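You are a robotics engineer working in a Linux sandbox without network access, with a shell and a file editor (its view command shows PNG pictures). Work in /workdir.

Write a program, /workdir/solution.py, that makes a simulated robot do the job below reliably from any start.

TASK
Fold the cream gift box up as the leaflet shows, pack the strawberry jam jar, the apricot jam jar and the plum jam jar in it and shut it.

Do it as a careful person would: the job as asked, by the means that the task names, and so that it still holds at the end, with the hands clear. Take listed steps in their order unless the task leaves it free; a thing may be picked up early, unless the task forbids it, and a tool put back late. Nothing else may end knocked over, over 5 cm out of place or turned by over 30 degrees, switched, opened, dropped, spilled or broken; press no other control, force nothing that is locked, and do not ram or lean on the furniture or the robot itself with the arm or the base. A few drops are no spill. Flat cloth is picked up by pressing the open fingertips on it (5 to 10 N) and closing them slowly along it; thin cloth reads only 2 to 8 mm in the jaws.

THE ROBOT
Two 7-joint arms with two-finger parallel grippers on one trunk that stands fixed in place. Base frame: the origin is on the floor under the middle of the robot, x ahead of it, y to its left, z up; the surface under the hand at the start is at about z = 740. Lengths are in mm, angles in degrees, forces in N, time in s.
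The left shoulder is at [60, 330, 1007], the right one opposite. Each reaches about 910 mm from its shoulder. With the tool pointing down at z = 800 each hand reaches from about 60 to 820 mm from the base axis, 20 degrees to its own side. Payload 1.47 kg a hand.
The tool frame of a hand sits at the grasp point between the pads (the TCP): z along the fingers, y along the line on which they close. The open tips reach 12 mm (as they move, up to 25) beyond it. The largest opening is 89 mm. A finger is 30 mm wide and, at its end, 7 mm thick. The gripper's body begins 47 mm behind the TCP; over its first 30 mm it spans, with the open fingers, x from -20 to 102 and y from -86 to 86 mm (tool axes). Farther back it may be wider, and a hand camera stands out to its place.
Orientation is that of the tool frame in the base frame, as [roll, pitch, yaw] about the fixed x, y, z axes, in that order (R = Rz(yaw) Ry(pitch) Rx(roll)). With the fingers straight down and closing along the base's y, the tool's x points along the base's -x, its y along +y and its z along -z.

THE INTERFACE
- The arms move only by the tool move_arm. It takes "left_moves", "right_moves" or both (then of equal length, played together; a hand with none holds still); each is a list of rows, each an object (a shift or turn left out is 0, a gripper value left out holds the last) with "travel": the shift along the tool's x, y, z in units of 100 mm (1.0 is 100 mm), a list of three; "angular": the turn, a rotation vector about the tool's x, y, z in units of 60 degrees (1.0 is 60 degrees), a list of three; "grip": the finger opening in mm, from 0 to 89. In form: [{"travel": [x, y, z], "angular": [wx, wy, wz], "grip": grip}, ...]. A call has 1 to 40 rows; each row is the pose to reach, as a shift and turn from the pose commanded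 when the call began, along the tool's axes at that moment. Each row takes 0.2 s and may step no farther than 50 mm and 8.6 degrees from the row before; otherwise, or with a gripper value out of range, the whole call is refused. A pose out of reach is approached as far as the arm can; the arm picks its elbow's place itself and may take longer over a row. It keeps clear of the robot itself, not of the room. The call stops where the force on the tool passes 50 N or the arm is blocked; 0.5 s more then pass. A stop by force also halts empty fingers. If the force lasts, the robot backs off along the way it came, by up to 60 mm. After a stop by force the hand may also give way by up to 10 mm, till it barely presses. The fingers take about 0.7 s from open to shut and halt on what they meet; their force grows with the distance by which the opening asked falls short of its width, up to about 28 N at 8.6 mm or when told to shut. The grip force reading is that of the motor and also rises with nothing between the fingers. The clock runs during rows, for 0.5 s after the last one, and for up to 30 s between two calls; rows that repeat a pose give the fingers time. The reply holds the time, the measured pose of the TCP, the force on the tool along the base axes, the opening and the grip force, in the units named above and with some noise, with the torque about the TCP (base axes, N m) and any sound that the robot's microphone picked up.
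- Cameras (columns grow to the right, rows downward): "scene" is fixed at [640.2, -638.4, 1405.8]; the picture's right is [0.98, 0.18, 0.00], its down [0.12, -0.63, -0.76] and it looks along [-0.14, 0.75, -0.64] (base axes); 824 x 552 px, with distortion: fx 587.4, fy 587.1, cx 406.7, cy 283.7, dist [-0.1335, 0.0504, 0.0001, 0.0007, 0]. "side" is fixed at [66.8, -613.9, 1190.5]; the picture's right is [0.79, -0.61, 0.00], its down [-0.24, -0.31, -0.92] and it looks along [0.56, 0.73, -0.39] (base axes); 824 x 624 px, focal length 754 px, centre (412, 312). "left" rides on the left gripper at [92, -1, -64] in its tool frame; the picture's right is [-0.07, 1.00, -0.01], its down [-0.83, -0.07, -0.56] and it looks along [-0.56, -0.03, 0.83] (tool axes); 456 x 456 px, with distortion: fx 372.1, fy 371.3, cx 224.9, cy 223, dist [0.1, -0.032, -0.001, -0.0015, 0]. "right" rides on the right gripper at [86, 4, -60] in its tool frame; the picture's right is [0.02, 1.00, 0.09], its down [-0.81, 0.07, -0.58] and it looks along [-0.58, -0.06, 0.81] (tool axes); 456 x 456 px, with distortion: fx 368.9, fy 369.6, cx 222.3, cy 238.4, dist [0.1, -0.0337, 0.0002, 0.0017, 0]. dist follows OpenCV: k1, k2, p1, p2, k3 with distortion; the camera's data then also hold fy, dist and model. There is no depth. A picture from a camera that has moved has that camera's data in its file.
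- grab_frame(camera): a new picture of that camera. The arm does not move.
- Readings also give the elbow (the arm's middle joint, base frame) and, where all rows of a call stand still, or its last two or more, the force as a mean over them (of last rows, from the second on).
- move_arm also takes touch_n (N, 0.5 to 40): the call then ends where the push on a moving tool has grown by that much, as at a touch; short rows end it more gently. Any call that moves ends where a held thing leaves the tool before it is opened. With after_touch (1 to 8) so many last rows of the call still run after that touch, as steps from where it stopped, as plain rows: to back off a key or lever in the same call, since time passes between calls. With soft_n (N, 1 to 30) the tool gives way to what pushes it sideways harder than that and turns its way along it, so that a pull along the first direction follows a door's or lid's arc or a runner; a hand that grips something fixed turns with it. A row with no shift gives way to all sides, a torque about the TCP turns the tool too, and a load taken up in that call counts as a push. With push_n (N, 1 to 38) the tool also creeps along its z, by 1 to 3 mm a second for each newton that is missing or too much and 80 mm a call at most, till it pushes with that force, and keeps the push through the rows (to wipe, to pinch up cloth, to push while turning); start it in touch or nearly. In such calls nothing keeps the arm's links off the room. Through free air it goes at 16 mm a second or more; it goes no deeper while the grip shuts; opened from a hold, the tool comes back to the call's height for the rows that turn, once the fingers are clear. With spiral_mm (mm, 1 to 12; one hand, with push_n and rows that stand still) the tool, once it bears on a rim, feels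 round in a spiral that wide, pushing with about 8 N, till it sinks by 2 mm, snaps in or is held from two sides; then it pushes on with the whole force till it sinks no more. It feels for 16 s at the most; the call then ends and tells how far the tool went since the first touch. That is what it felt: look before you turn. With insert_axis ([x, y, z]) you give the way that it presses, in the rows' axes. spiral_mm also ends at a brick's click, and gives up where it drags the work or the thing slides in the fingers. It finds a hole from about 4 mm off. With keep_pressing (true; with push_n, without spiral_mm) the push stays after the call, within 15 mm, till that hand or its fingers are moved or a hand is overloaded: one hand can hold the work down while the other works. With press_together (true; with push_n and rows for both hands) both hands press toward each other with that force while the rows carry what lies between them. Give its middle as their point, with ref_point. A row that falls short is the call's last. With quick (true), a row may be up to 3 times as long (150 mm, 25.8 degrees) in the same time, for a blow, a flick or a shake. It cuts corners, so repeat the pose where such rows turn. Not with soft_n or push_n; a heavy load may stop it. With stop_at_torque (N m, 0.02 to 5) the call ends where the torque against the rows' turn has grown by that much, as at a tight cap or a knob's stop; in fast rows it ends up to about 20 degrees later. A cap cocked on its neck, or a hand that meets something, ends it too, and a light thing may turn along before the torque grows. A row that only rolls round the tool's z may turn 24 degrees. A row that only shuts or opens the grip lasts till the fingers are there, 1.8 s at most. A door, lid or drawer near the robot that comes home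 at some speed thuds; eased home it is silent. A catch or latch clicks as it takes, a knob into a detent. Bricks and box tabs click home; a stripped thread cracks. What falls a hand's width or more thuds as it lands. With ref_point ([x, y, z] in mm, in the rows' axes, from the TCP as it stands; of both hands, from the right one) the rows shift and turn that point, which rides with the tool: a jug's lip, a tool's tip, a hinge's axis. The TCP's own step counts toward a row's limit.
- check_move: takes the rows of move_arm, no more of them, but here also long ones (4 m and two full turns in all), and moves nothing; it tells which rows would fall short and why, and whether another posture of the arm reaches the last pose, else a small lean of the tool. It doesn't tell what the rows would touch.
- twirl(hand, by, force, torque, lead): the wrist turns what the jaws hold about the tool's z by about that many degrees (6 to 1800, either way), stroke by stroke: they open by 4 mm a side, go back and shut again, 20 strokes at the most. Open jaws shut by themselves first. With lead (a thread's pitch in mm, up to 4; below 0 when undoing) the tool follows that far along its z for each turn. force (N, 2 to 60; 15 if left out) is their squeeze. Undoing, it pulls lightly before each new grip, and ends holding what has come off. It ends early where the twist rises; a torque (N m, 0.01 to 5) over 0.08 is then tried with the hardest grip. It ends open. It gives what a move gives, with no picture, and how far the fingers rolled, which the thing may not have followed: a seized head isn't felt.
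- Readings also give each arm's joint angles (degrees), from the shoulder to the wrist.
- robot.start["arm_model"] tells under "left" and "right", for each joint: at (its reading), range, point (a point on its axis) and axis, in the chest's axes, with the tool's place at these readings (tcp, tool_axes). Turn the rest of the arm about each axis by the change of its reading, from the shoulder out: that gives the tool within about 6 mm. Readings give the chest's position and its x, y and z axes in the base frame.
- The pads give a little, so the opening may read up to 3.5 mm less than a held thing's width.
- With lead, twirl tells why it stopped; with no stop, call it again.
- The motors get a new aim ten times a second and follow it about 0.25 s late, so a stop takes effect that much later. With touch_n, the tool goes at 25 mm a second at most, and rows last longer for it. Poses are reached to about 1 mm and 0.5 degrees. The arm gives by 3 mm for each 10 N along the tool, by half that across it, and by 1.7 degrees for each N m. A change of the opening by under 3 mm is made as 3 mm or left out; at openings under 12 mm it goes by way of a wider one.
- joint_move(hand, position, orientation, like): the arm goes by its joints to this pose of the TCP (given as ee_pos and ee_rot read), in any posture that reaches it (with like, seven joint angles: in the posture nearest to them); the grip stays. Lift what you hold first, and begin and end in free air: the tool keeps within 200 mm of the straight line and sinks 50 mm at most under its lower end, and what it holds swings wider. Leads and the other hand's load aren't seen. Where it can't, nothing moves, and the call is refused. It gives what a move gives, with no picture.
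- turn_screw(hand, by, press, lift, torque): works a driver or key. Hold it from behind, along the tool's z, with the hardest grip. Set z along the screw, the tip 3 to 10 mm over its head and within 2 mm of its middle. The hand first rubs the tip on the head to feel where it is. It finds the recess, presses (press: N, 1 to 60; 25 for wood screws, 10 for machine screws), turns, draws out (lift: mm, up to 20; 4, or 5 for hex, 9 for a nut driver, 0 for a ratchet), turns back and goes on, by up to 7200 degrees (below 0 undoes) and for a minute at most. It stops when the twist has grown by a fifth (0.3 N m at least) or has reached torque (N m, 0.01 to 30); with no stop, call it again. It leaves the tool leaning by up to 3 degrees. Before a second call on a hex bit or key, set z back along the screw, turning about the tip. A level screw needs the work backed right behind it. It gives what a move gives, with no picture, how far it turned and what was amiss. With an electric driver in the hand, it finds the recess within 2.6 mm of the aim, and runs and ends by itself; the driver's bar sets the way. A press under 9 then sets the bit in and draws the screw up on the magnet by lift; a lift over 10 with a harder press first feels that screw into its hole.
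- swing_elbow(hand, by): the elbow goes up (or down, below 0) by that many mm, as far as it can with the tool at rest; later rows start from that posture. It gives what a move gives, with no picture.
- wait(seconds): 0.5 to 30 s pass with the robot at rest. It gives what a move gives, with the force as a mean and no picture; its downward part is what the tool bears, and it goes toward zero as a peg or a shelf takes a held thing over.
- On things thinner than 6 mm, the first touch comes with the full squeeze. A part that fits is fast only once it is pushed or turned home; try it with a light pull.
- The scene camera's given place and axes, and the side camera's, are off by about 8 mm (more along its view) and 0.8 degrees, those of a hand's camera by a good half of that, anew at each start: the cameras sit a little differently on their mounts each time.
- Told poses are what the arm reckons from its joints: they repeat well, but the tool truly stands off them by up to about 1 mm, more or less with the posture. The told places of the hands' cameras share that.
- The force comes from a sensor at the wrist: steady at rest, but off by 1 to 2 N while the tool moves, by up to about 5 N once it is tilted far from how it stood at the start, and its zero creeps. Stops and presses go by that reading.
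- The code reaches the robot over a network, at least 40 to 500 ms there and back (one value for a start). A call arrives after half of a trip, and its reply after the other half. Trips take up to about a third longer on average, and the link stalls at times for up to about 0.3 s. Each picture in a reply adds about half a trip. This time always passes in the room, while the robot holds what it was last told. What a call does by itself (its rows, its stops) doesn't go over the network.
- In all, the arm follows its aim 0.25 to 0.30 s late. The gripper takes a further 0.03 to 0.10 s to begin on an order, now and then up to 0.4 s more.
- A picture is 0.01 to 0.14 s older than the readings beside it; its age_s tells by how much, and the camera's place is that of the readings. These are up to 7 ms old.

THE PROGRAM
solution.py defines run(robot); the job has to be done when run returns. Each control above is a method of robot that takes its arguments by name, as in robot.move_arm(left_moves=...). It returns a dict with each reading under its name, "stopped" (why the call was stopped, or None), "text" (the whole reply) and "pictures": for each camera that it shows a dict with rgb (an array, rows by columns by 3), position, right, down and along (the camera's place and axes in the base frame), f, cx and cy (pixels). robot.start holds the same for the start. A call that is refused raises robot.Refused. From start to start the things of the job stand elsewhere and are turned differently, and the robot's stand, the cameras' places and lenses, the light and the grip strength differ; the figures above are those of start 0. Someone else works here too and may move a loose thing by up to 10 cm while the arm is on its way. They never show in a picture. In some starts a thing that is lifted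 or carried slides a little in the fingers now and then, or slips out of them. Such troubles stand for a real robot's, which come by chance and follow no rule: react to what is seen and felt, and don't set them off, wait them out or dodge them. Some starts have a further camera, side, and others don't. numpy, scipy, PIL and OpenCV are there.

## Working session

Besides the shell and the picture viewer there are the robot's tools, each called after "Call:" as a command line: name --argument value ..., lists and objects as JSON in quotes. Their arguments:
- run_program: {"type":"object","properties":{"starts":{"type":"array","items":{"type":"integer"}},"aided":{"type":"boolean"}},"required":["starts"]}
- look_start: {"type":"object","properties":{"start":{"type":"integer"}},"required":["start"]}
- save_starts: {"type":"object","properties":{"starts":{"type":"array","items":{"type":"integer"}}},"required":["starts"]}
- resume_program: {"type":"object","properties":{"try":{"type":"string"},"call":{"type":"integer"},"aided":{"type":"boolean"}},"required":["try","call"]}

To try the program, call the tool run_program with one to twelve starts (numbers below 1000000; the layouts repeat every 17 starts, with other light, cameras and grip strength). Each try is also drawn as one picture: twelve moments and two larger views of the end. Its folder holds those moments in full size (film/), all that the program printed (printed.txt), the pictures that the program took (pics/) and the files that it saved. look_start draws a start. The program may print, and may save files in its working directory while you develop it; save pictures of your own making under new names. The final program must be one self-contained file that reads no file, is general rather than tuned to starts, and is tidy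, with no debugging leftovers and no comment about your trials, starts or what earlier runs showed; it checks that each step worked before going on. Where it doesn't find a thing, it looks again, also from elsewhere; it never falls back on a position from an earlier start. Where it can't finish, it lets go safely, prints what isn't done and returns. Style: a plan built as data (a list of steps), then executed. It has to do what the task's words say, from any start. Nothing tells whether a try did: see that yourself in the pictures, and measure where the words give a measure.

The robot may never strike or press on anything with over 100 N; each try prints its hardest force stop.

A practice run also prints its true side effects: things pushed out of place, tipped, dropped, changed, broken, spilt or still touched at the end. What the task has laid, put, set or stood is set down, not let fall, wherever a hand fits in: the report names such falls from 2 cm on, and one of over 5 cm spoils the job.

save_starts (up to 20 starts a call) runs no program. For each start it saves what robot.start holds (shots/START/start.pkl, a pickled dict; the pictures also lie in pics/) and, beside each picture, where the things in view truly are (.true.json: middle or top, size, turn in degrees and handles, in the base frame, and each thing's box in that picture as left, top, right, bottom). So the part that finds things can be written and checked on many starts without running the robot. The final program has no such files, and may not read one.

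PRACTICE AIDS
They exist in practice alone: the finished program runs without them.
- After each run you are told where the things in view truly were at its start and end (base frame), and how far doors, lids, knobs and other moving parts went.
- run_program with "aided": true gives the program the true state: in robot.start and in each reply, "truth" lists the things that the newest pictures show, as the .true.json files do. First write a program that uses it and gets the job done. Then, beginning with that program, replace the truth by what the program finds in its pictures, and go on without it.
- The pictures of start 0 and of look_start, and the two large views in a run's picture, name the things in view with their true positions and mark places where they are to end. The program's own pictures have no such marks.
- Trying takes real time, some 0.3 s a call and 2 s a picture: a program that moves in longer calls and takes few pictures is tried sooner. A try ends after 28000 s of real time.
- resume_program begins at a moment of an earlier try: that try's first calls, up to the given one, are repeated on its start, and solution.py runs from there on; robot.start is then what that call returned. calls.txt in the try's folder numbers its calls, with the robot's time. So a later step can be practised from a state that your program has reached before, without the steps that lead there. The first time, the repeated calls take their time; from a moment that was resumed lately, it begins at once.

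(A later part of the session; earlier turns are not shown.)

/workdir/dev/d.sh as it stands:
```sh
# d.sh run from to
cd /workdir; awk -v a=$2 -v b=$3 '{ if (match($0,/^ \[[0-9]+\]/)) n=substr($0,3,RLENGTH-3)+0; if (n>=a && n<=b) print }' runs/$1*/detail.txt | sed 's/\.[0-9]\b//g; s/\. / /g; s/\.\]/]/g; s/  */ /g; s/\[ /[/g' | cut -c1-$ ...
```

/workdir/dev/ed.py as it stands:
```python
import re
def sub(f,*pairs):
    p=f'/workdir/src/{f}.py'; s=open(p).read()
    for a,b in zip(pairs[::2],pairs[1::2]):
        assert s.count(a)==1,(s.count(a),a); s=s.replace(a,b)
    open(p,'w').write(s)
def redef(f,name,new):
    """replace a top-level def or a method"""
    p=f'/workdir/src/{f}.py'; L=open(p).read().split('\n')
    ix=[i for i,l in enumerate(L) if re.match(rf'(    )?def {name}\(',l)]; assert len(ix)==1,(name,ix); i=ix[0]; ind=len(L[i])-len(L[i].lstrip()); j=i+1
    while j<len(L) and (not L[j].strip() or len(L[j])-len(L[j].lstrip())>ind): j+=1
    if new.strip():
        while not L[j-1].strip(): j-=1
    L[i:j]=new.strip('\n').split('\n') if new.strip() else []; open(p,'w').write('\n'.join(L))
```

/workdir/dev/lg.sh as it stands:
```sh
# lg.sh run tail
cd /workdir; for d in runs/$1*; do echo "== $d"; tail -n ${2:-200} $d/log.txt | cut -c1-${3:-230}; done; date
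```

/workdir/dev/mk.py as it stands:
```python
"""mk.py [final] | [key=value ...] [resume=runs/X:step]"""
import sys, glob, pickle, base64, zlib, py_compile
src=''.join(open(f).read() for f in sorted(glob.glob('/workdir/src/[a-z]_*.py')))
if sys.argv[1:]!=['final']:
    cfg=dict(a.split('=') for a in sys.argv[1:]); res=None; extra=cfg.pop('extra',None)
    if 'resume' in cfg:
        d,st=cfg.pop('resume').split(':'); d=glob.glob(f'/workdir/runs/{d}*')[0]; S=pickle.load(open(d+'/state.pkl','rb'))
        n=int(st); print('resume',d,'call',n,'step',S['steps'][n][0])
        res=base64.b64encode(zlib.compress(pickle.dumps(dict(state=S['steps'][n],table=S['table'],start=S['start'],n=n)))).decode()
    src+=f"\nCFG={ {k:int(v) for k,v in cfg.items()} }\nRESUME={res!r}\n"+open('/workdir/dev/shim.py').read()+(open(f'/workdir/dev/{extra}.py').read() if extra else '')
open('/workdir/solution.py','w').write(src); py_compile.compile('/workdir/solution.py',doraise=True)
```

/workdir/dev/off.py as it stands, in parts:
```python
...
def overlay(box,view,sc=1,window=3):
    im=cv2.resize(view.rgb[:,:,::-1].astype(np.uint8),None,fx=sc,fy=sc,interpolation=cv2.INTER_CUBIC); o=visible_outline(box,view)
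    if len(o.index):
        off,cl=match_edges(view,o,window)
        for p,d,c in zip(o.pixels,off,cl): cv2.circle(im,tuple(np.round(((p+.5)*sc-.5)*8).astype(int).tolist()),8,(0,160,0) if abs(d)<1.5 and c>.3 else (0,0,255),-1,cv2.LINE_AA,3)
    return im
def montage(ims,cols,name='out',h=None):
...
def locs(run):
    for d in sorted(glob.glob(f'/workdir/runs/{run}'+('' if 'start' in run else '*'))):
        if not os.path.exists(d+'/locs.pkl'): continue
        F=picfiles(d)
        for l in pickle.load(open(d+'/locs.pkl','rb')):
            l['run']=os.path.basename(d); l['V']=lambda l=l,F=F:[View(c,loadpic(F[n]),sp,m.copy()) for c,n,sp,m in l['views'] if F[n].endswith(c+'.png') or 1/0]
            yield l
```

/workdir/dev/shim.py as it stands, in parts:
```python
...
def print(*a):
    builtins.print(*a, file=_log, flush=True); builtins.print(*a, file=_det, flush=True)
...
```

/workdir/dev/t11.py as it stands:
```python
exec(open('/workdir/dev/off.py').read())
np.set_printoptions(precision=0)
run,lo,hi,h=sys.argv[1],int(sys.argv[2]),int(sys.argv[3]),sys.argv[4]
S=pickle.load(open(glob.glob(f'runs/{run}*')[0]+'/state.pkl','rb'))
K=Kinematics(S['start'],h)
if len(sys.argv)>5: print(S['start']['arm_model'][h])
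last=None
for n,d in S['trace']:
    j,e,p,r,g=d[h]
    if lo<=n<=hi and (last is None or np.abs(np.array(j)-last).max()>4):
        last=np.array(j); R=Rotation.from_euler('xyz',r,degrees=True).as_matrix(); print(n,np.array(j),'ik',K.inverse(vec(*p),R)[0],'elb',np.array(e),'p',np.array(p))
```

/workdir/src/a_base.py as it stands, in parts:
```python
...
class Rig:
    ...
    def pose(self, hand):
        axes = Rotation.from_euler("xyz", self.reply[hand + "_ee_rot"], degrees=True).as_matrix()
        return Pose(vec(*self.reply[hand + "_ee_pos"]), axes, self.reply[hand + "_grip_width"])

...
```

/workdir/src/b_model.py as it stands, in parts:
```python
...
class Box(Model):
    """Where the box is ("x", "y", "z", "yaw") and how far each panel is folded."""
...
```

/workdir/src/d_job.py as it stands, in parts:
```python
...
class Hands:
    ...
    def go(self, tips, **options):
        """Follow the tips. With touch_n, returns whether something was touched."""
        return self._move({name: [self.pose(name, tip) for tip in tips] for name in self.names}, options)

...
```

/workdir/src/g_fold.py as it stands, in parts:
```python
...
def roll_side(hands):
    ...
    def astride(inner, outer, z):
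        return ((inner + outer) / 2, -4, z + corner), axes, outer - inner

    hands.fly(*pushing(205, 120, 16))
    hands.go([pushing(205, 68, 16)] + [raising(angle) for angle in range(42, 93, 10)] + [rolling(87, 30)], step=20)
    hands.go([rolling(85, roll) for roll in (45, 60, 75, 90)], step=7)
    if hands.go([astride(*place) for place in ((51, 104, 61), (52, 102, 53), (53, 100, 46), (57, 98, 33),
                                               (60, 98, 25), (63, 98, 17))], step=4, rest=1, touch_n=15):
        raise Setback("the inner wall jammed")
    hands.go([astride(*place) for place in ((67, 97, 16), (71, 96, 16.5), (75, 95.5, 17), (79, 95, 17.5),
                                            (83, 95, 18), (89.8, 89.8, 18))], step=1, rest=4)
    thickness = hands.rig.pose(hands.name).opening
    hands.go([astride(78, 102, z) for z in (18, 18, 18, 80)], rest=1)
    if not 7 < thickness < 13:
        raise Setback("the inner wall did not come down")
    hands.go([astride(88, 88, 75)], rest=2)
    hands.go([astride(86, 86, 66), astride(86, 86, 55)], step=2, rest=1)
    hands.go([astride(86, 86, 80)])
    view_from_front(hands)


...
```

Call:
resume_program --try "runs/056_start0" --call 235 --aided true

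```text
start 0: the program ran to its end; ended at 478 s after 53 calls; force stops 1, the hardest at 57 N; side effects: jam box is still touched; jam box left inner is still touched; jam box lid is still touched; picture: runs/058_start0/film.png
truly, at the start (base frame, mm): cream gift box middle [449.0, -71.0, 742.0], turned -92.0 degrees; strawberry jam jar middle [682.0, 112.0, 760.0], turned -90.0 degrees; cream gift box inside top [453.0, -71.0, 743.0], turned -92.0 degrees; apricot jam jar middle [536.0, 233.0, 760.0], turned -123.0 degrees; plum jam jar middle [613.0, 230.0, 760.0], turned 74.0 degrees; cream gift box right outer wall middle [444.0, -194.0, 742.0], turned to -0.0 degrees (shut 90.0, open 0.0); cream gift box right wall top middle [443.0, -226.0, 742.0], turned to 0.0 degrees (shut 90.0, open 0.0); cream gift box right front ear middle [360.0, -183.0, 742.0], turned to -0.0 degrees (shut 90.0, open 0.0); cream gift box right back ear middle [528.0, -189.0, 742.0], turned to 0.0 degrees (shut 90.0, open 0.0); cream gift box front wall middle [364.0, -68.0, 742.0], turned to 0.0 degrees (shut 90.0, open 0.0); cream gift box back wall middle [534.0, -75.0, 742.0], turned to -0.0 degrees (shut 90.0, open 0.0); cream gift box right inner wall middle [441.0, -258.0, 742.0], turned to 0.0 degrees (shut 90.0, open 0.0); cream gift box right lid wing middle [615.0, -181.0, 742.0], turned to 0.0 degrees (shut 90.0, open 0.0); cream gift box lid middle [618.0, -78.0, 742.0], turned to -0.0 degrees (shut 90.0, open 0.0); cream gift box left outer wall middle [454.0, 51.0, 742.0], turned to -0.0 degrees (shut 90.0, open 0.0); cream gift box left front ear middle [369.0, 47.0, 742.0], turned to -0.0 degrees (shut 90.0, open 0.0)
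truly, at the end (base frame, mm): cream gift box middle [460.0, -15.0, 742.0], turned -90.0 degrees; strawberry jam jar middle [711.0, 139.0, 760.0], turned -87.0 degrees; cream gift box inside top [464.0, -15.0, 743.0], turned -90.0 degrees; apricot jam jar middle [532.0, 316.0, 760.0], turned -112.0 degrees; plum jam jar middle [657.0, 258.0, 760.0], turned 78.0 degrees; cream gift box left inner wall middle [460.0, 73.0, 799.0], turned to 72.6 degrees (shut 90.0, open 0.0); cream gift box left wall top middle [460.0, 103.0, 797.0], turned to 45.4 degrees (shut 90.0, open 0.0); cream gift box left front ear middle [427.0, 76.0, 770.0], turned to 86.4 degrees (shut 90.0, open 0.0); cream gift box left outer wall middle [460.0, 91.0, 768.0], turned to 63.6 degrees (shut 90.0, open 0.0); cream gift box right outer wall middle [460.0, -137.0, 742.0], turned to 0.0 degrees (shut 90.0, open 0.0); cream gift box left back ear middle [495.0, 69.0, 771.0], turned to 103.8 degrees (shut 90.0, open 0.0); cream gift box front wall middle [403.0, -15.0, 770.0], turned to 87.5 degrees (shut 90.0, open 0.0); cream gift box right front ear middle [387.0, -124.0, 769.0], turned to -40.3 degrees (shut 90.0, open 0.0); cream gift box back wall middle [519.0, -15.0, 771.0], turned to 85.6 degrees (shut 90.0, open 0.0); cream gift box left lid wing middle [527.0, 88.0, 855.0], turned to 0.0 degrees (shut 90.0, open 0.0); cream gift box right back ear middle [536.0, -123.0, 768.0], turned to -41.9 degrees (shut 90.0, open 0.0)
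truly, parts that move: cream gift box right outer wall turns from 90 (shut) to 0 (open) degrees: -0 at the start, -0 to -0 on the way, 0 at the end; cream gift box right wall top turns from 90 (shut) to 0 (open) degrees: 0 at the start, 0 to 1.2 on the way, 1.2 at the end; cream gift box right front ear turns from 90 (shut) to 0 (open) degrees: -0 at the start, -40.3 to -0 on the way, -40.3 at the end; cream gift box right back ear turns from 90 (shut) to 0 (open) degrees: 0 at the start, -42 to 0 on the way, -41.9 at the end; cream gift box front wall turns from 90 (shut) to 0 (open) degrees: 0 at the start, 0 to 87.5 on the way, 87.5 at the end; cream gift box back wall turns from 90 (shut) to 0 (open) degrees: -0 at the start, -0 to 85.6 on the way, 85.6 at the end; cream gift box right inner wall turns from 90 (shut) to 0 (open) degrees: 0 at the start, 0 to 1.3 on the way, 1.2 at the end; cream gift box right lid wing turns from 90 (shut) to 0 (open) degrees: 0 at the start, 0 to 0 on the way, 0 at the end
```

```bash
cd /workdir && sh dev/lg.sh 058
```

```text
== runs/058_start0
15 [235] t=375 fold the left back ear in
 loc 713 0.87 err[ 0.7 -0.6 0.1 -0. ] lbe=80
16 [244] t=391 bend the left side up
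   !! elbow 251 [50.1, 353.0, 1303.9]
 loc 625 0.86 err[ 0.8 -0.5 0.1 0. ] lwt=14(14)
17 [256] t=412 raise the left side
 loc 654 0.85 err[ 1.2 -0.5 0.1 -0.1] low=38
18 [266] t=432 roll the left inner wall in
 loc 520 0.81 err[0.3 0. 0.1 0.1] low=90 lwt=84(69)
19 [281] t=468 hold the left wall
   !! 283 stopped stopped in row 3 (left hand): the force on the tool passed its limit at 57 N (the readings are from after the stop); the commanded pose is now the mea
   SETBACK stopped in row 3 (left hand): the force on the tool passed its limit at 57 N (the readings are from after the stop); the commanded pose is now the measured one
HALT
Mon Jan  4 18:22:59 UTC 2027
```

```bash
cd /workdir && sh dev/d.sh 058 256 283 260; cd dev; cat > ovs.py <<'EOF'
"""ovs.py run idx,idx,.. cams [height] [cols]"""
from off import *
L=list(locs(sys.argv[1])); ims=[]
for i in sys.argv[2].split(','):
    l=L[int(i)]; print(l['step']); V=l['V'](); ims+=[overlay(Box(l['got']),v,1) for c in sys.argv[3].split(',') for v in V if v.camera==c]
montage(ims,int((sys.argv[5:] or [3])[0]),h=int((sys.argv[4:] or [400])[0]))
EOF
python3 ovs.py 058 2,3 left,scene 420 2; grep -n "def roll" -A32 prim.py | head -90
```

```text
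 [257] 416 | l [230 -80 90 ] F[-0 -0 -0] g60 | r [60 -3 2] F[3 -3 22] g29 bw=81 fw=83 liw=2 lwt=14 rbe=-42 rfe=-40 @459,-15,740/-90/0
 JM [33 -13 -14 152 -5 41 -146] [20 -13 -0 152 -0 41 -149]
 [258] 421 |*l [216 -2 47] F[-2 -0 1] g24 | r [60 -3 2] F[2 -3 21] g29 bw=81 fw=83 liw=2 lwt=14 rbe=-42 rfe=-40 @459,-15,740/-90/0
 [259] 424 |*l [66 -2 112] F[-1 -0 2] g24 | r [60 -3 2] F[2 -3 21] g29 bw=81 fw=83 lfe=88 liw=9 low=84 lwt=28 rbe=-42 rfe=-40 @459,-15,740/-90/0
 [260] 426 |*l [181 -2 124] F[-2 -0 1] g24 | r [60 -3 2] F[2 -3 21] g29 bw=81 fw=83 liw=3 lwt=16 rbe=-42 rfe=-40 @459,-15,740/-90/0
 [261] 431 |*l [205 -70 130] F[-0 -0 -0] g58 | r [60 -3 2] F[2 -2 21] g29 bw=81 fw=83 liw=3 lwt=16 rbe=-42 rfe=-40 @459,-15,740/-90/0
 [262] 432 | l [205 -70 130 ] F[-0 -0 -0] g58 | r [60 -3 2] F[2 -3 21] g29 bw=81 fw=83 liw=3 lwt=16 rbe=-42 rfe=-40 @459,-15,740/-90/0
 loc 654 0.85 err[1 -0 0 -0] low=38
18 [266] t=432 roll the left inner wall in
 [267] 436 |*l [217 -9 120] F[-0 -0 -0] g16 | r [60 -3 2] F[2 -3 21] g29 bw=81 fw=83 liw=3 lwt=16 rbe=-42 rfe=-40 @459,-15,740/-90/0
 [268] 440 |*l [109 -3 107] F[0 -0 0] g55 | r [60 -3 2] F[2 -3 21] g29 bw=81 fw=83 lfe=89 liw=6 low=89 lwt=23 rbe=-42 rfe=-40 @459,-15,740/-90/0
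 [269] 442 |*l [82 -3 71] F[-0 -0 2] g55 | r [60 -3 2] F[2 -3 21] g29 bw=82 fw=83 lbe=90 lfe=90 liw=16 low=90 lwt=63 rbe=-42 rfe=-40 @459,-15,740/-90/0
 [270] 446 |*l [80 -4 17] F[-1 -0 2 ] g35 | r [60 -3 2] F[2 -3 21] g29 bw=84 fw=84 lbe=90 lfe=90 liw=67 low=90 lwt=85 rbe=-42 rfe=-40 @459,-15,740/-90/0
 [271] 456 |*l [90 -4 17] F[2 -0 0 ] g9 | r [59 -3 2] F[2 -2 21] g29 bw=84 fw=84 lbe=90 lfe=90 liw=110 low=90 lwt=70 rbe=-42 rfe=-40 @460,-15,740/-90/0
 [272] 458 |*l [90 -4 80] F[-0 -0 0 ] g23 | r [59 -3 2] F[2 -2 21] g29 bw=84 fw=84 lbe=90 lfe=90 liw=109 low=90 lwt=69 rbe=-42 rfe=-40 @460,-15,740/-90/0
 [273] 460 |*l [88 -4 75] F[-0 -0 -0] g0 | r [59 -3 2] F[2 -2 21] g29 bw=84 fw=84 lbe=90 lfe=90 liw=109 low=90 lwt=69 rbe=-42 rfe=-40 @460,-15,740/-90/0
 [274] 463 |*l [85 -3 62 ] F[1 -5 12] g0 | r [59 -3 2] F[1 -2 21] g29 bw=84 fw=84 lbe=90 lfe=90 liw=110 low=90 lwt=69 rbe=-42 rfe=-40 @460,-15,740/-90/0
 [275] 464 |*l [86 -4 79] F[-0 -0 -0] g0 | r [59 -3 2] F[1 -2 20] g29 bw=84 fw=84 lbe=90 lfe=90 liw=109 low=90 lwt=69 rbe=-42 rfe=-40 @460,-15,740/-90/0
 [276] 467 |*l [179 -80 110 ] F[-0 -0 -0] g60 | r [59 -3 2] F[2 -2 21] g29 bw=84 fw=84 lfe=90 lwt=69 rbe=-42 rfe=-40 @460,-15,740/-90/0
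 [277] 468 | l [179 -80 110 ] F[-0 -0 -0] g60 | r [59 -3 2] F[2 -2 21] g29 bw=84 fw=84 lfe=90 lwt=69 rbe=-42 rfe=-40 @460,-15,740/-90/0
 loc 520 0.81 err[0 0 0 0] low=90 lwt=84(69)
19 [281] t=468 hold the left wall
 [282] 473 |*l [101 -30 86 ] F[-0 -0 -0] g26 | r [60 -3 2] F[1 -2 21] g29 bw=84 fw=84 lfe=85 liw=65 low=52 lwt=46 rbe=-42 rfe=-40 @460,-15,740/-90/0
 [283] 474 |*l [78 -9 61] F[-0 -0 3] g26 | r [60 -3 3] F[1 -2 6 ] g28 bw=86 fw=88 lfe=89 liw=73 low=64 lwt=45 rbe=-42 rfe=-40 @460,-15,740/-90/0
 !! 283 stopped stopped in row 3 (left hand): the force on the tool passed its limit at 57 N (the readings are from after the stop); the commanded pose is now the mea
 SETBACK stopped in row 3 (left hand): the force on the tool passed its limit at 57 N (the readings are from after the stop); the commanded pose is now the measured one
raise the left side
roll the left inner wall in
142:def roll(S):
143-    g=56; Y=-4
144-    P=lambda x,z,g=g:((x,Y,z),down(np.interp(x,[90,200],[-90,-115])),g,(0,g/2+5,0))
145-    AR=lambda a,r=102:P(93.3+r*cosd(a),1.5+r*sind(a),np.interp(a,[45,85],[16,g]))
146-    S.fly(*P(205,120,16))
147-    S.go([P(205,68,16)]+[AR(a) for a in range(42,93,10)]+[P(*chain(87,30,45))],step=20,tag='up')
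148-    S.go([P(*chain(85,a,45)) for a in (45,60,75,90)],step=7,tag='over')
149-    I=lambda xi,z,xo:(((xi+xo)/2,Y,z),FR,xo-xi)
150-    if not S.go([I(51,61,104),I(52,53,102),I(53,46,100),I(57,33,98),I(60,25,98),I(63,17,98)],step=4,hold=1,tag='in',touch_n=15): raise SystemExit
151-    S.go([I(67,16,97),I(71,16.5,96),I(75,17,95.5),I(79,17.5,95),I(83,18,95),((89.8,Y,18),FR,0)],step=1,hold=4,tag='squeeze'); print(S.b.last[S.h+'_grip_width'],S.b.last[S.h+'_grasp_force'])
152-    S.go([((89.8,Y,18),FR,24)]*3+[((89.8,Y,80),FR,24)],hold=1,tag='done')
153-def seat(S):
154-    S.go([((88,-4,75),FR,0)],hold=2)
155-    S.go([((86,-4,66),FR,0),((86,-4,55),FR,0)],step=2,hold=1,tag='seat')
156-    S.go([((86,-4,75),FR,0)],tag='seated')
157-def pack(S,name,xy):
158-    b,B,h=S.b,S.B,S.h; t=b.T[name]; c=A(*t['centre'][:2],t['foot_top_z'][1]-13); D=t['size'][0]
159-    d=SH[h]-c; az=np.degrees(np.arctan2(d[1],d[0]))+45*(-S.sg)
160-    R=lean(down(az),az,20); T=lambda up,g:(c+A(0,0,up)-R[:,2]*(tipz(D)-3),R,g)
161-    fly(b,**{h:[T(95,D+20)]},step=70,turn=20,quick=True)
162-    b.go(**{h:[T(25,D+20),T(0,D+20)]},step=25); b.go(**{h:[T(0,0)]}); b.go(**{h:[T(90,0)]}); b.show('lifted')
163-    z=c[2]-B.o[2]+3; R2=B.R@lean(FR,-90,20)
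164-    U=lambda up,g,dy=0:(B.o+B.R@A(xy[0],xy[1]+dy,z+up)-R2[:,2]*(tipz(D)-3),R2,g)
165-    fly(b,**{h:[(B.o+B.R@A(200*S.sg,-25,z+105),R2,0),U(80,0,-15)]})
166-    b.go(**{h:[U(50,0),U(8,0)]},step=25); b.go(**{h:[U(-4,0)]},step=2,touch_n=2); b.show('down')
167-    p,R,_=U(0,0); b.go(**{h:[(None,None,D+5)]},hold=1); b.go(**{h:[U(25,D+5),U(80,D+5,-15)]},step=25); b.go(**{h:[(B.o+B.R@A(200*S.sg,-25,z+105),R2,D+5)]}); st(b,B,'packed')
168-def two_link(al,ph,rho):
169-    C=A(57.5-109.7*sind(al),59.3+109.7*cosd(al)); u=al+ph
170-    return C+rho*A(-sind(u),cosd(u))+1.5*A(cosd(u),sind(u))
171-def fold_wing(S):
172-    R=lean(down(0),0,55); z=128
173-    def P(x,y,yb=0):
174-        g=max(0,yb-y); return ((x,y,z),R,g,(-16,g/2,0))
```

View /workdir/dev/v/out.png

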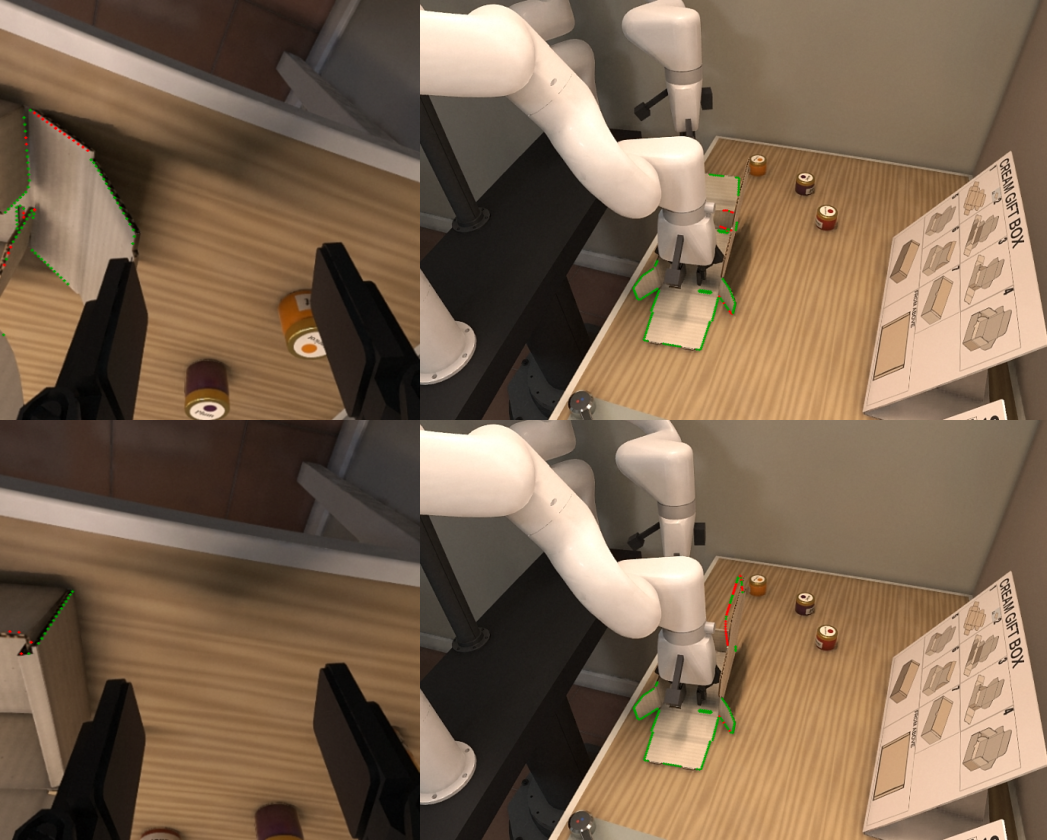

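```bash
cd /workdir && grep -l "seat" runs/0[0-4]*/*.txt | head; for f in $(grep -l "seat" runs/0[0-4]*/log.txt runs/0[0-4]*/printed.txt 2>/dev/null| head -4); do echo == $f; grep -B3 -A2 -E "seat " $f | cut -c1-260 | tail -12; done; grep -n "\[27[1-6]\]" runs/058_start0/detail.txt | cut -c1-130
```

```text
runs/035_start0/log.txt
runs/036_start0/log.txt
== runs/035_start0/log.txt
chest axes: [[1.0, 0.0, 0.0004], [0.0, 1.0, -0.0001], [-0.0004, 0.0001, 1.0]]
heard: click, click
stopped in row 6 (left hand): the force on the tool changed by as much as was asked; the commanded pose now lies on the row's line, as far along as the tool got
[4] 253.5 seat |l [-85.1  -3.5  61.8] F[-0.35 -1.41  5.1 ] |r [59.8 -4.7  2.8] F[ 1.16 -4.06 23.1 ] bw=85 fw=88 lfe=90 liw=99 low=90 lwt=81 rbe=-44 rfe=-43 rwt=1 @451,-72,742/-92/0
[]
[5] 255.1 seat |l [-84.8  -3.7  61.4] F[-1.29 -2.95 10.6 ] |r [59.8 -4.7  2.8] F[ 1.25 -3.95 23.1 ] bw=85 fw=88 lfe=90 liw=99 low=90 lwt=81 rbe=-44 rfe=-43 rwt=1 @451,-72,742/-92/0
[]
[6] 256.8 seat |l [-84.3  -3.5  60.7] F[-2.63 -4.31 14.  ] |r [59.8 -4.7  2.8] F[ 0.95 -3.77 22.9 ] bw=86 fw=88 lfe=90 liw=95 low=90 lwt=85 rbe=-44 rfe=-43 rwt=1 @451,-72,742/-92/0
[]
[7] 258.3 seated |l [-86.5  -4.   85.2] F[ 0.06 -0.33  0.28] |r [59.8 -4.7  2.9] F[ 0.92 -3.77 21.68] bw=86 fw=88 lfe=90 liw=94 low=90 lwt=85 rbe=-44 rfe=-43 rwt=1 @451,-72,742/-92/0
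== runs/036_start0/log.txt
[30] 332.5 squeeze |l [-90.4  -8.   22.4] F[ 0.87 -0.36  0.31] |r [90.1 -3.8 17. ] F[-0.6  -0.39  0.31] lfe=90 liw=94 low=90 lwt=86 rbe=90 rfe=90 riw=110 rlw=-2 row=90 rwt=70 @452,-74,742/-92/0
9.1 16.5
[31] 334.7 done |l [-90.2  -8.   22.4] F[ 0.1 -0.1  0. ] |r [90.  -3.7 79.6] F[-0.08 -0.4   0.2 ] lfe=90 liw=94 low=90 lwt=86 rbe=90 rfe=90 riw=101 rlw=-2 row=90 rwt=78 @452,-74,742/-92/0
[33] 339.4 seat |l [-90.6  -7.8  22.4] F[-0.35  1.19  0.  ] |r [84.9 -3.4 60.7] F[ 1.5  -5.15 15.4 ] lfe=90 liw=94 low=90 lwt=86 rbe=90 rfe=90 riw=92 rlw=-2 row=90 rwt=89 @453,-73,742/-92/0
   !! heard click, click
[34] 340.6 seated |l [-90.1  -8.3  22.5] F[ 0.21 -0.19  0.4 ] |r [86.2 -3.4 74.8] F[-0.09 -0.2   0.  ] lfe=90 liw=94 low=90 lwt=86 rbe=90 rfe=90 riw=91 rlw=-2 row=90 rwt=89 @452,-74,742/-92/0
34: [271] 456 |*l [90.4 -4.1 17.8] F[ 2.2 -0.4 0. ] g9.1 | r [59.7 -3.6 2.7] F[ 2.2 -2.9 21.3] g29.9 bw=84 fw=84 lbe=90 lfe=90 liw
35: [272] 458 |*l [90.1 -4.8 80.1] F[-0.3 -0.2 0. ] g23.7 | r [59.7 -3.6 2.7] F[ 2.3 -2.7 21.2] g29.9 bw=84 fw=84 lbe=90 lfe=90 li
36: [273] 460 |*l [88.7 -4. 75.2] F[-0.2 -0.4 -0.2] g0.0 | r [59.7 -3.6 2.7] F[ 2. -2.9 21.3] g29.9 bw=84 fw=84 lbe=90 lfe=90 liw=
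37: [274] 463 |*l [85.5 -3.6 62. ] F[ 1.8 -5. 12.9] g0.0 | r [59.7 -3.7 2.7] F[ 1.8 -2.7 21.1] g29.9 bw=84 fw=84 lbe=90 lfe=90 liw
38: [275] 464 |*l [86.7 -4.9 79.8] F[-0.3 -0.2 -0.1] g0.0 | r [59.7 -3.6 2.7] F[ 1.8 -2.5 20.8] g29.9 bw=84 fw=84 lbe=90 lfe=90 li
39: [276] 467 |*l [179.9 -80.1 110. ] F[-0.4 -0.2 -0.2] g60.1 | r [59.7 -3.6 2.7] F[ 2.3 -2.7 21.4] g29.9 bw=84 fw=84 lfe=90 lwt=6
```

```bash
cd /workdir && cat > /tmp/e.py <<'EOF'
import sys; sys.path.insert(0,'/workdir/dev')
from ed import *
sub('g_fold','''((67, 97, 16), (71, 96, 16.5), (75, 95.5, 17), (79, 95, 17.5),
                                            (83, 95, 18), (89.8, 89.8, 18))], step=1, rest=4)
    thickness = hands.rig.pose(hands.name).opening
    hands.go([astride(78, 102, z) for z in (18, 18, 18, 80)], rest=1)
''','''((67, 97, 16), (71, 96, 17), (75, 95.5, 18), (79, 95, 19),
                                            (83, 95, 20), (89.8, 89.8, 20))], step=1, rest=4)
    thickness = hands.rig.pose(hands.name).opening
    for z in (17, 14, 11, 8):
        hands.go([astride(89.8, 89.8, z)], step=1.5, rest=1)
    hands.go([astride(89.8, 89.8, 14)], step=2, rest=1)
    hands.go([astride(84.5, 99, 14)], rest=3)
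    hands.go([astride(78, 102, z) for z in (18, 18, 80)], rest=1)
''')
EOF
python3 /tmp/e.py && python3 dev/mk.py truth=1 halt=1 resume=058_start0:266
```

```text
resume /workdir/runs/058_start0 call 266 step 18
```

Call:
resume_program --try "runs/058_start0" --call 266 --aided true

```text
start 0: the program ran to its end; ended at 734 s after 179 calls; force stops 1, the hardest at 53 N; side effects: none; picture: runs/059_start0/film.png
truly, at the start (base frame, mm): cream gift box middle [449.0, -71.0, 742.0], turned -92.0 degrees; strawberry jam jar middle [682.0, 112.0, 760.0], turned -90.0 degrees; cream gift box inside top [453.0, -71.0, 743.0], turned -92.0 degrees; apricot jam jar middle [536.0, 233.0, 760.0], turned -123.0 degrees; plum jam jar middle [613.0, 230.0, 760.0], turned 74.0 degrees; cream gift box right outer wall middle [444.0, -194.0, 742.0], turned to -0.0 degrees (shut 90.0, open 0.0); cream gift box right wall top middle [443.0, -226.0, 742.0], turned to 0.0 degrees (shut 90.0, open 0.0); cream gift box right front ear middle [360.0, -183.0, 742.0], turned to -0.0 degrees (shut 90.0, open 0.0); cream gift box right back ear middle [528.0, -189.0, 742.0], turned to 0.0 degrees (shut 90.0, open 0.0); cream gift box front wall middle [364.0, -68.0, 742.0], turned to 0.0 degrees (shut 90.0, open 0.0); cream gift box back wall middle [534.0, -75.0, 742.0], turned to -0.0 degrees (shut 90.0, open 0.0); cream gift box right inner wall middle [441.0, -258.0, 742.0], turned to 0.0 degrees (shut 90.0, open 0.0); cream gift box right lid wing middle [615.0, -181.0, 742.0], turned to 0.0 degrees (shut 90.0, open 0.0); cream gift box lid middle [618.0, -78.0, 742.0], turned to -0.0 degrees (shut 90.0, open 0.0); cream gift box left outer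 wall middle [454.0, 51.0, 742.0], turned to -0.0 degrees (shut 90.0, open 0.0); cream gift box left front ear middle [369.0, 47.0, 742.0], turned to -0.0 degrees (shut 90.0, open 0.0)
truly, at the end (base frame, mm): cream gift box middle [443.0, -174.0, 742.0], turned -87.0 degrees; strawberry jam jar middle [480.0, -17.0, 760.0], turned -116.0 degrees; cream gift box inside top [447.0, -173.0, 743.0], turned -87.0 degrees; apricot jam jar middle [424.0, -134.0, 763.0], turned -151.0 degrees; plum jam jar middle [408.0, -34.0, 763.0], turned 4.0 degrees; cream gift box left lid wing middle [491.0, -67.0, 855.0], turned to 0.4 degrees (shut 90.0, open 0.0); thrust ring middle [452.0, -457.0, 745.0], turned -103.0 degrees; new cartridge middle [516.0, -448.0, 779.0], turned -57.0 degrees; mixer handle middle [375.0, -390.0, 756.0], turned 42.0 degrees; cream gift box right lid wing middle [504.0, -273.0, 855.0], turned to -1.4 degrees (shut 90.0, open 0.0); cream gift box left wall top middle [438.0, -83.0, 800.0], turned to 81.3 degrees (shut 90.0, open 0.0); cream gift box right wall top middle [449.0, -264.0, 800.0], turned to 80.7 degrees (shut 90.0, open 0.0); cream gift box left outer wall middle [438.0, -80.0, 771.0], turned to 89.6 degrees (shut 90.0, open 0.0); cream gift box left front ear middle [406.0, -85.0, 770.0], turned to 89.5 degrees (shut 90.0, open 0.0); cream gift box left inner wall middle [438.0, -87.0, 772.0], turned to 97.9 degrees (shut 90.0, open 0.0); cream gift box tuck flap middle [495.0, -170.0, 935.0], turned to 1.0 degrees (shut 90.0, open 0.0)
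truly, parts that move: cream gift box right outer wall turns from 90 (shut) to 0 (open) degrees: -0 at the start, -0 to 90.4 on the way, 89.6 at the end; cream gift box right wall top turns from 90 (shut) to 0 (open) degrees: 0 at the start, 0 to 99.3 on the way, 80.7 at the end; cream gift box right front ear turns from 90 (shut) to 0 (open) degrees: -0 at the start, -40.3 to 158.9 on the way, 89.5 at the end; cream gift box right back ear turns from 90 (shut) to 0 (open) degrees: 0 at the start, -42 to 156.5 on the way, 89.5 at the end; cream gift box front wall turns from 90 (shut) to 0 (open) degrees: 0 at the start, 0 to 89.4 on the way, 89.4 at the end; cream gift box back wall turns from 90 (shut) to 0 (open) degrees: -0 at the start, -0 to 90.6 on the way, 90.6 at the end; cream gift box right inner wall turns from 90 (shut) to 0 (open) degrees: 0 at the start, 0 to 109.3 on the way, 98.5 at the end; cream gift box right lid wing turns from 90 (shut) to 0 (open) degrees: 0 at the start, -2.4 to 0 on the way, -1.4 at the end
```

```bash
cd /workdir && sh dev/lg.sh 059; sh dev/d.sh 059 271 283 200
```

```text
== runs/059_start0
18 [266] t=434 roll the left inner wall in
   !! 280 heard click, click
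 loc 484 0.78 err[ 0.7 -0.2 0.1 -0. ] low=90 lwt=89(81)
19 [287] t=476 hold the left wall
20 [291] t=485 let go of the base
 loc 589 0.78 err[ 0.6 0.1 0.1 -0.1] 
21 [299] t=494 fold the right front ear in
 loc 652 0.69 err[ 1.1 -0.2 0.1 -0. ] lbe=98(90) rfe=83(82)
22 [309] t=513 fold the right back ear in
 loc 561 0.77 err[ 1. -0.1 0.1 -0.1] rbe=82
23 [318] t=528 bend the right side up
 loc 390 0.85 err[ 1. -0.6 0.1 -0.2] rwt=14(10)
24 [332] t=552 raise the right side
 loc 376 0.65 err[ 0.6 -0.5 0.1 -0.3] row=40 riw=10(2)
25 [341] t=570 roll the right inner wall in
   !! 350 heard click, click
 loc 256 0.81 err[ 1.1 -0.2 0.1 -0.4] row=90(90) rwt=87(81)
26 [362] t=616 let go of the left wall
 loc 259 0.87 err[ 0.7 -0.3 0.1 -0.2] riw=91(98)
27 [371] t=626 pack the first jar
   !! elbow 388 [28.9, 350.3, 1302.2]
 loc 355 0.26 err[ 12.9 161.1 0.1 -5.4] fw=96(89)
28 [393] t=659 pack the second jar
   !! 405 left hand out of reach, approached as far as the arm can row 5 (row 5: the arm would meet the other arm; short by 10.0 mm and 0.0 degrees)
   !! 406 left hand out of reach, approached as far as the arm can row 2 (row 2: the arm would meet the other arm; short by 21.0 mm and 0.0 degrees)
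   !! 407 left hand out of reach, approached as far as the arm can row 2 (row 2: the arm would meet the other arm; short by 4.0 mm and 0.0 degrees)
   !! 409 left hand out of reach, approached as far as the arm can row 3 (row 3: the arm would meet the other arm; short by 13.0 mm and 0.0 degrees)
   joints [46.7, 16.5, 8.0, 119.1, -28.9, 37.8, -97.9] [146.0, 227.9, 1272.9] [34.1, -19.7, -16.5, 153.1, 1.0, 42.5, -151.0]
   !! 410 stopped stopped in row 2 (left hand): the arm was blocked (hand on the other arm); the commanded pose is now the measured one
   !! 410 left hand out of reach, approached as far as the arm can row 1 (row 1: the arm would meet the other arm; short by 17.0 mm and 0.0 degrees)
 loc 526 0.85 err[ 0.1 0.3 0.1 -0.1] 
29 [415] t=689 pack the third jar
   !! 428 stopped stopped in row 8 (left hand): the force on the tool passed its limit at 53 N (the readings are from after the stop) (hand on the other arm); the comma
   !! 428 left hand out of reach, approached as far as the arm can row 7 (row 7: the arm would meet the other arm; short by 14.0 mm and 0.0 degrees)
   !! 430 left hand out of reach, approached as far as the arm can row 3 (row 3: the arm would meet the other arm; short by 4.0 mm and 0.0 degrees)
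 loc 514 0.72 err[ 0.6 0.8 0.1 -0.1] 
30 [438] t=725 bend the lid's wings
   SETBACK the right hand did not get to its place
HALT
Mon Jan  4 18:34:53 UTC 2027
 [271] 456 |*l [90 -4 18] F[2 0 -3] g9 | r [59 -3 2] F[2 -2 21] g29 bw=84 fw=84 lbe=90 lfe=90 liw=110 low=90 lwt=70 rbe=-42 rfe=-40 @460,-15,740/-90/0
 [272] 457 |*l [90 -4 18] F[4 -2 3] g9 | r [59 -3 2] F[1 -3 21 ] g29 bw=84 fw=84 lbe=90 lfe=90 liw=110 low=90 lwt=70 rbe=-42 rfe=-40 @460,-15,740/-90/0
 [273] 459 |*l [90 -3 18] F[5 -5 9] g9 | r [59 -3 2] F[2 -2 20] g29 bw=84 fw=84 lbe=90 lfe=90 liw=110 low=90 lwt=70 rbe=-42 rfe=-40 @460,-15,740/-90/0
 [274] 461 |*l [90 -3 17] F[5 -6 13] g9 | r [59 -3 2] F[1 -2 20] g29 bw=84 fw=84 lbe=90 lfe=90 liw=105 low=90 lwt=75 rbe=-42 rfe=-40 @460,-15,740/-90/0
 [275] 462 |*l [90 -3 17] F[7 -9 19] g9 | r [59 -3 2] F[1 -2 20] g29 bw=84 fw=84 lbe=90 lfe=90 liw=105 low=90 lwt=75 rbe=-42 rfe=-40 @460,-15,740/-90/0
 [276] 464 |*l [90 -3 17] F[3 -4 6] g9 | r [59 -3 2] F[1 -2 21 ] g29 bw=84 fw=84 lbe=90 lfe=90 liw=105 low=90 lwt=75 rbe=-42 rfe=-40 @460,-15,740/-90/0
 [277] 466 |*l [91 -4 14 ] F[-0 -0 0] g14 | r [59 -3 2] F[2 -2 21] g29 bw=84 fw=84 lbe=90 lfe=90 liw=104 low=90 lwt=75 rbe=-42 rfe=-40 @460,-15,740/-90/0
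 [278] 467 |*l [90 -3 80] F[-0 -0 -0] g24 | r [59 -3 2] F[1 -2 21] g29 bw=84 fw=84 lbe=90 lfe=90 liw=104 low=90 lwt=75 rbe=-42 rfe=-40 @460,-15,740/-90/0
 [279] 469 |*l [88 -4 74] F[-0 -0 -0 ] g0 | r [59 -3 2] F[2 -2 21] g29 bw=84 fw=84 lbe=90 lfe=90 liw=104 low=90 lwt=75 rbe=-42 rfe=-40 @460,-15,740/-90/0
 [280] 472 |*l [84 -4 61] F[1 -5 11] g0 | r [59 -3 2] F[1 -2 20] g29 bw=85 fw=88 lbe=90 lfe=90 liw=98 low=90 lwt=81 rbe=-42 rfe=-40 @460,-15,740/-90/0
 !! 280 heard click, click
 [281] 473 |*l [86 -4 79] F[-0 -0 -0] g0 | r [59 -3 2] F[1 -2 21 ] g29 bw=85 fw=88 lbe=90 lfe=90 liw=98 low=90 lwt=81 rbe=-42 rfe=-40 @460,-15,740/-90/0
 [282] 475 |*l [180 -80 109] F[-0 -0 -0] g60 | r [59 -3 2] F[2 -3 21] g29 bw=85 fw=88 lfe=90 lwt=81 rbe=-42 rfe=-40 @460,-15,740/-90/0
 [283] 476 | l [179 -80 109] F[-0 -0 -0] g60 | r [59 -3 2] F[2 -3 21] g29 bw=85 fw=88 lfe=90 lwt=81 rbe=-42 rfe=-40 @460,-15,740/-90/0
 loc 484 0.78 err[0 -0 0 -0 ] low=90 lwt=89(81)
19 [287] t=476 hold the left wall
```

```bash
cd /workdir && sh dev/d.sh 059 346 357 200 | cut -d'|' -f3; sh dev/d.sh 059 371 392 300 | sed 's/| r [^=]*g[0-9]* / /; s/[a-z]*=-*[0-9]* //g'; python3 dev/t11.py 059 378 390 left
```

```text
*r [89 -3 19] F[-1 -0 -0] g9 lbe=90 lfe=90 liw=99 low=90 lwt=82 rbe=90 rfe=90 riw=109 row=90 rwt=71 @460,-16,741/-90/0
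*r [90 -3 17] F[-1 -0 0] g9 lbe=90 lfe=90 liw=99 low=90 lwt=82 rbe=90 rfe=90 riw=109 row=90 rwt=71 @460,-16,740/-90/0
*r [89 -3 17] F[-0 -3 9] g9 lbe=90 lfe=90 liw=99 low=90 lwt=82 rbe=90 rfe=90 riw=108 row=90 rwt=72 @460,-16,740/-90/0
*r [89 -2 17 ] F[0 -3 12 ] g9 lbe=90 lfe=90 liw=99 low=90 lwt=82 rbe=90 rfe=90 riw=107 row=90 rwt=73 @461,-15,740/-90/0
*r [89 -2 15] F[1 -5 16] g9 lbe=90 lfe=90 liw=99 low=90 lwt=82 rbe=90 rfe=90 riw=100 row=90 rwt=80 @461,-15,740/-90/0
 !! 350 heard click, click
*r [89 -2 15] F[0 -3 6] g9 lbe=90 lfe=90 liw=99 low=90 lwt=82 rbe=90 rfe=90 riw=100 row=90 rwt=80 @461,-16,740/-90/0
*r [91 -3 14] F[-1 -0 -0] g14 lbe=90 lfe=90 liw=99 low=90 lwt=82 rbe=90 rfe=90 riw=99 row=90 rwt=80 @460,-16,740/-90/0
*r [90 -3 80] F[-0 0 0] g23 lbe=90 lfe=90 liw=99 low=90 lwt=82 rbe=90 rfe=90 riw=99 row=90 rwt=80 @460,-16,740/-90/0
*r [88 -3 75] F[-0 0 0] g0 lbe=90 lfe=90 liw=99 low=90 lwt=82 rbe=90 rfe=90 riw=99 row=90 rwt=80 @460,-16,740/-90/0
*r [85 -2 61] F[0 -2 11] g0 lbe=90 lfe=90 liw=99 low=90 lwt=82 rbe=90 rfe=90 riw=99 row=90 rwt=81 @461,-15,740/-90/0
*r [86 -4 79] F[-0 0 0] g0 lbe=90 lfe=90 liw=99 low=90 lwt=82 rbe=90 rfe=90 riw=98 row=90 rwt=81 @460,-16,740/-90/0
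*r [180 -80 109] F[-0 0 0 ] g60 bw=89 fw=89 lbe=90 lfe=90 liw=99 low=90 lwt=82 rfe=90 rwt=81 @460,-16,740/-90/0
 [372] 630 |*l [159 253 176] F[-0 0 -0] g63  @471,-12,740/-98/0
 [373] 632 | l [158 252 176] F[0 0 -0] g63  @471,-12,740/-98/0
 [375] 634 |*l [157 251 66] F[0 0 -0] g63  @471,-12,740/-98/0
 [376] 635 | l [157 251 67 ] F[0 0 -0] g63  @471,-12,740/-98/0
 [378] 636 |*l [158 254 54] F[-0 0 0 ] g63  @471,-12,740/-98/0
 [379] 638 |*l [159 254 27] F[-0 0 -0] g63  @471,-12,740/-98/0
 [380] 640 |*l [160 255 24] F[0 0 1] g44  @471,-12,740/-98/0
 [381] 643 |*l [159 254 85] F[-0 0 -1] g44  @471,-12,740/-98/0
 [382] 646 |*l [199 -24 111] F[-0 0 -0] g44  @438,-3,740/-72/0
 [383] 648 |*l [-0 24 77] F[-0 0 -0] g44  @444,-181,740/-86/0
 [384] 650 |*l [0 24 38] F[-0 0 -0] g44  @444,-181,740/-86/0
 [385] 653 |*l [-0 25 24] F[-0 0 -0] g44  @444,-181,740/-86/0
 !! 385 stopped stopped in row 9 (left hand): the force on the tool changed by as much as was asked; the commanded pose now lies on the row's line, as far along as the tool got
 [386] 654 |*l [-0 25 25] F[-0 0 0] g51  @444,-181,740/-86/0
 [387] 655 |*l [1 24 55] F[-0 0 0 ] g51  @444,-181,740/-86/0
 [388] 658 |*l [200 -24 125] F[-0 0 0] g51  @444,-181,740/-86/0
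 !! elbow 388 [28, 350, 1302]
 [389] 659 | l [200 -24 125] F[-0 0 0] g51  @444,-181,740/-86/0
 loc 355 0.26 err[12 161 0 -5] fw=96(89)
28 [393] pack the second jar
378 [  26.   42.   -8.   88.  -16.   38. -118.] ik [  20.   42.    0.   88.  -24.   40. -114.] elb [ 274.  234. 1191.] p [709. 138. 814.]
382 [  28.  -15.   -5.  156.  -24.   22. -136.] ik [  23.  -15.    0.  156.  -21.   21. -139.] elb [  39.  346. 1304.] p [429. 183. 873.]
383 [  36.   16.    6.  124.  -33.   29. -111.] ik [  42.   16.    0.  124.  -30.   28. -113.] elb [ 164.  247. 1273.] p [477. -17. 839.]
384 [  37.   21.    4.  124.  -38.   24. -106.] ik [  41.   21.    0.  124.  -35.   23. -107.] elb [ 181.  233. 1261.] p [477. -16. 801.]
388 [  27.  -17.   -4.  155.  -21.   25. -139.] ik [  23.  -17.    0.  155.  -19.   24. -141.] elb [  29.  350. 1302.] p [429. 184. 887.]
```

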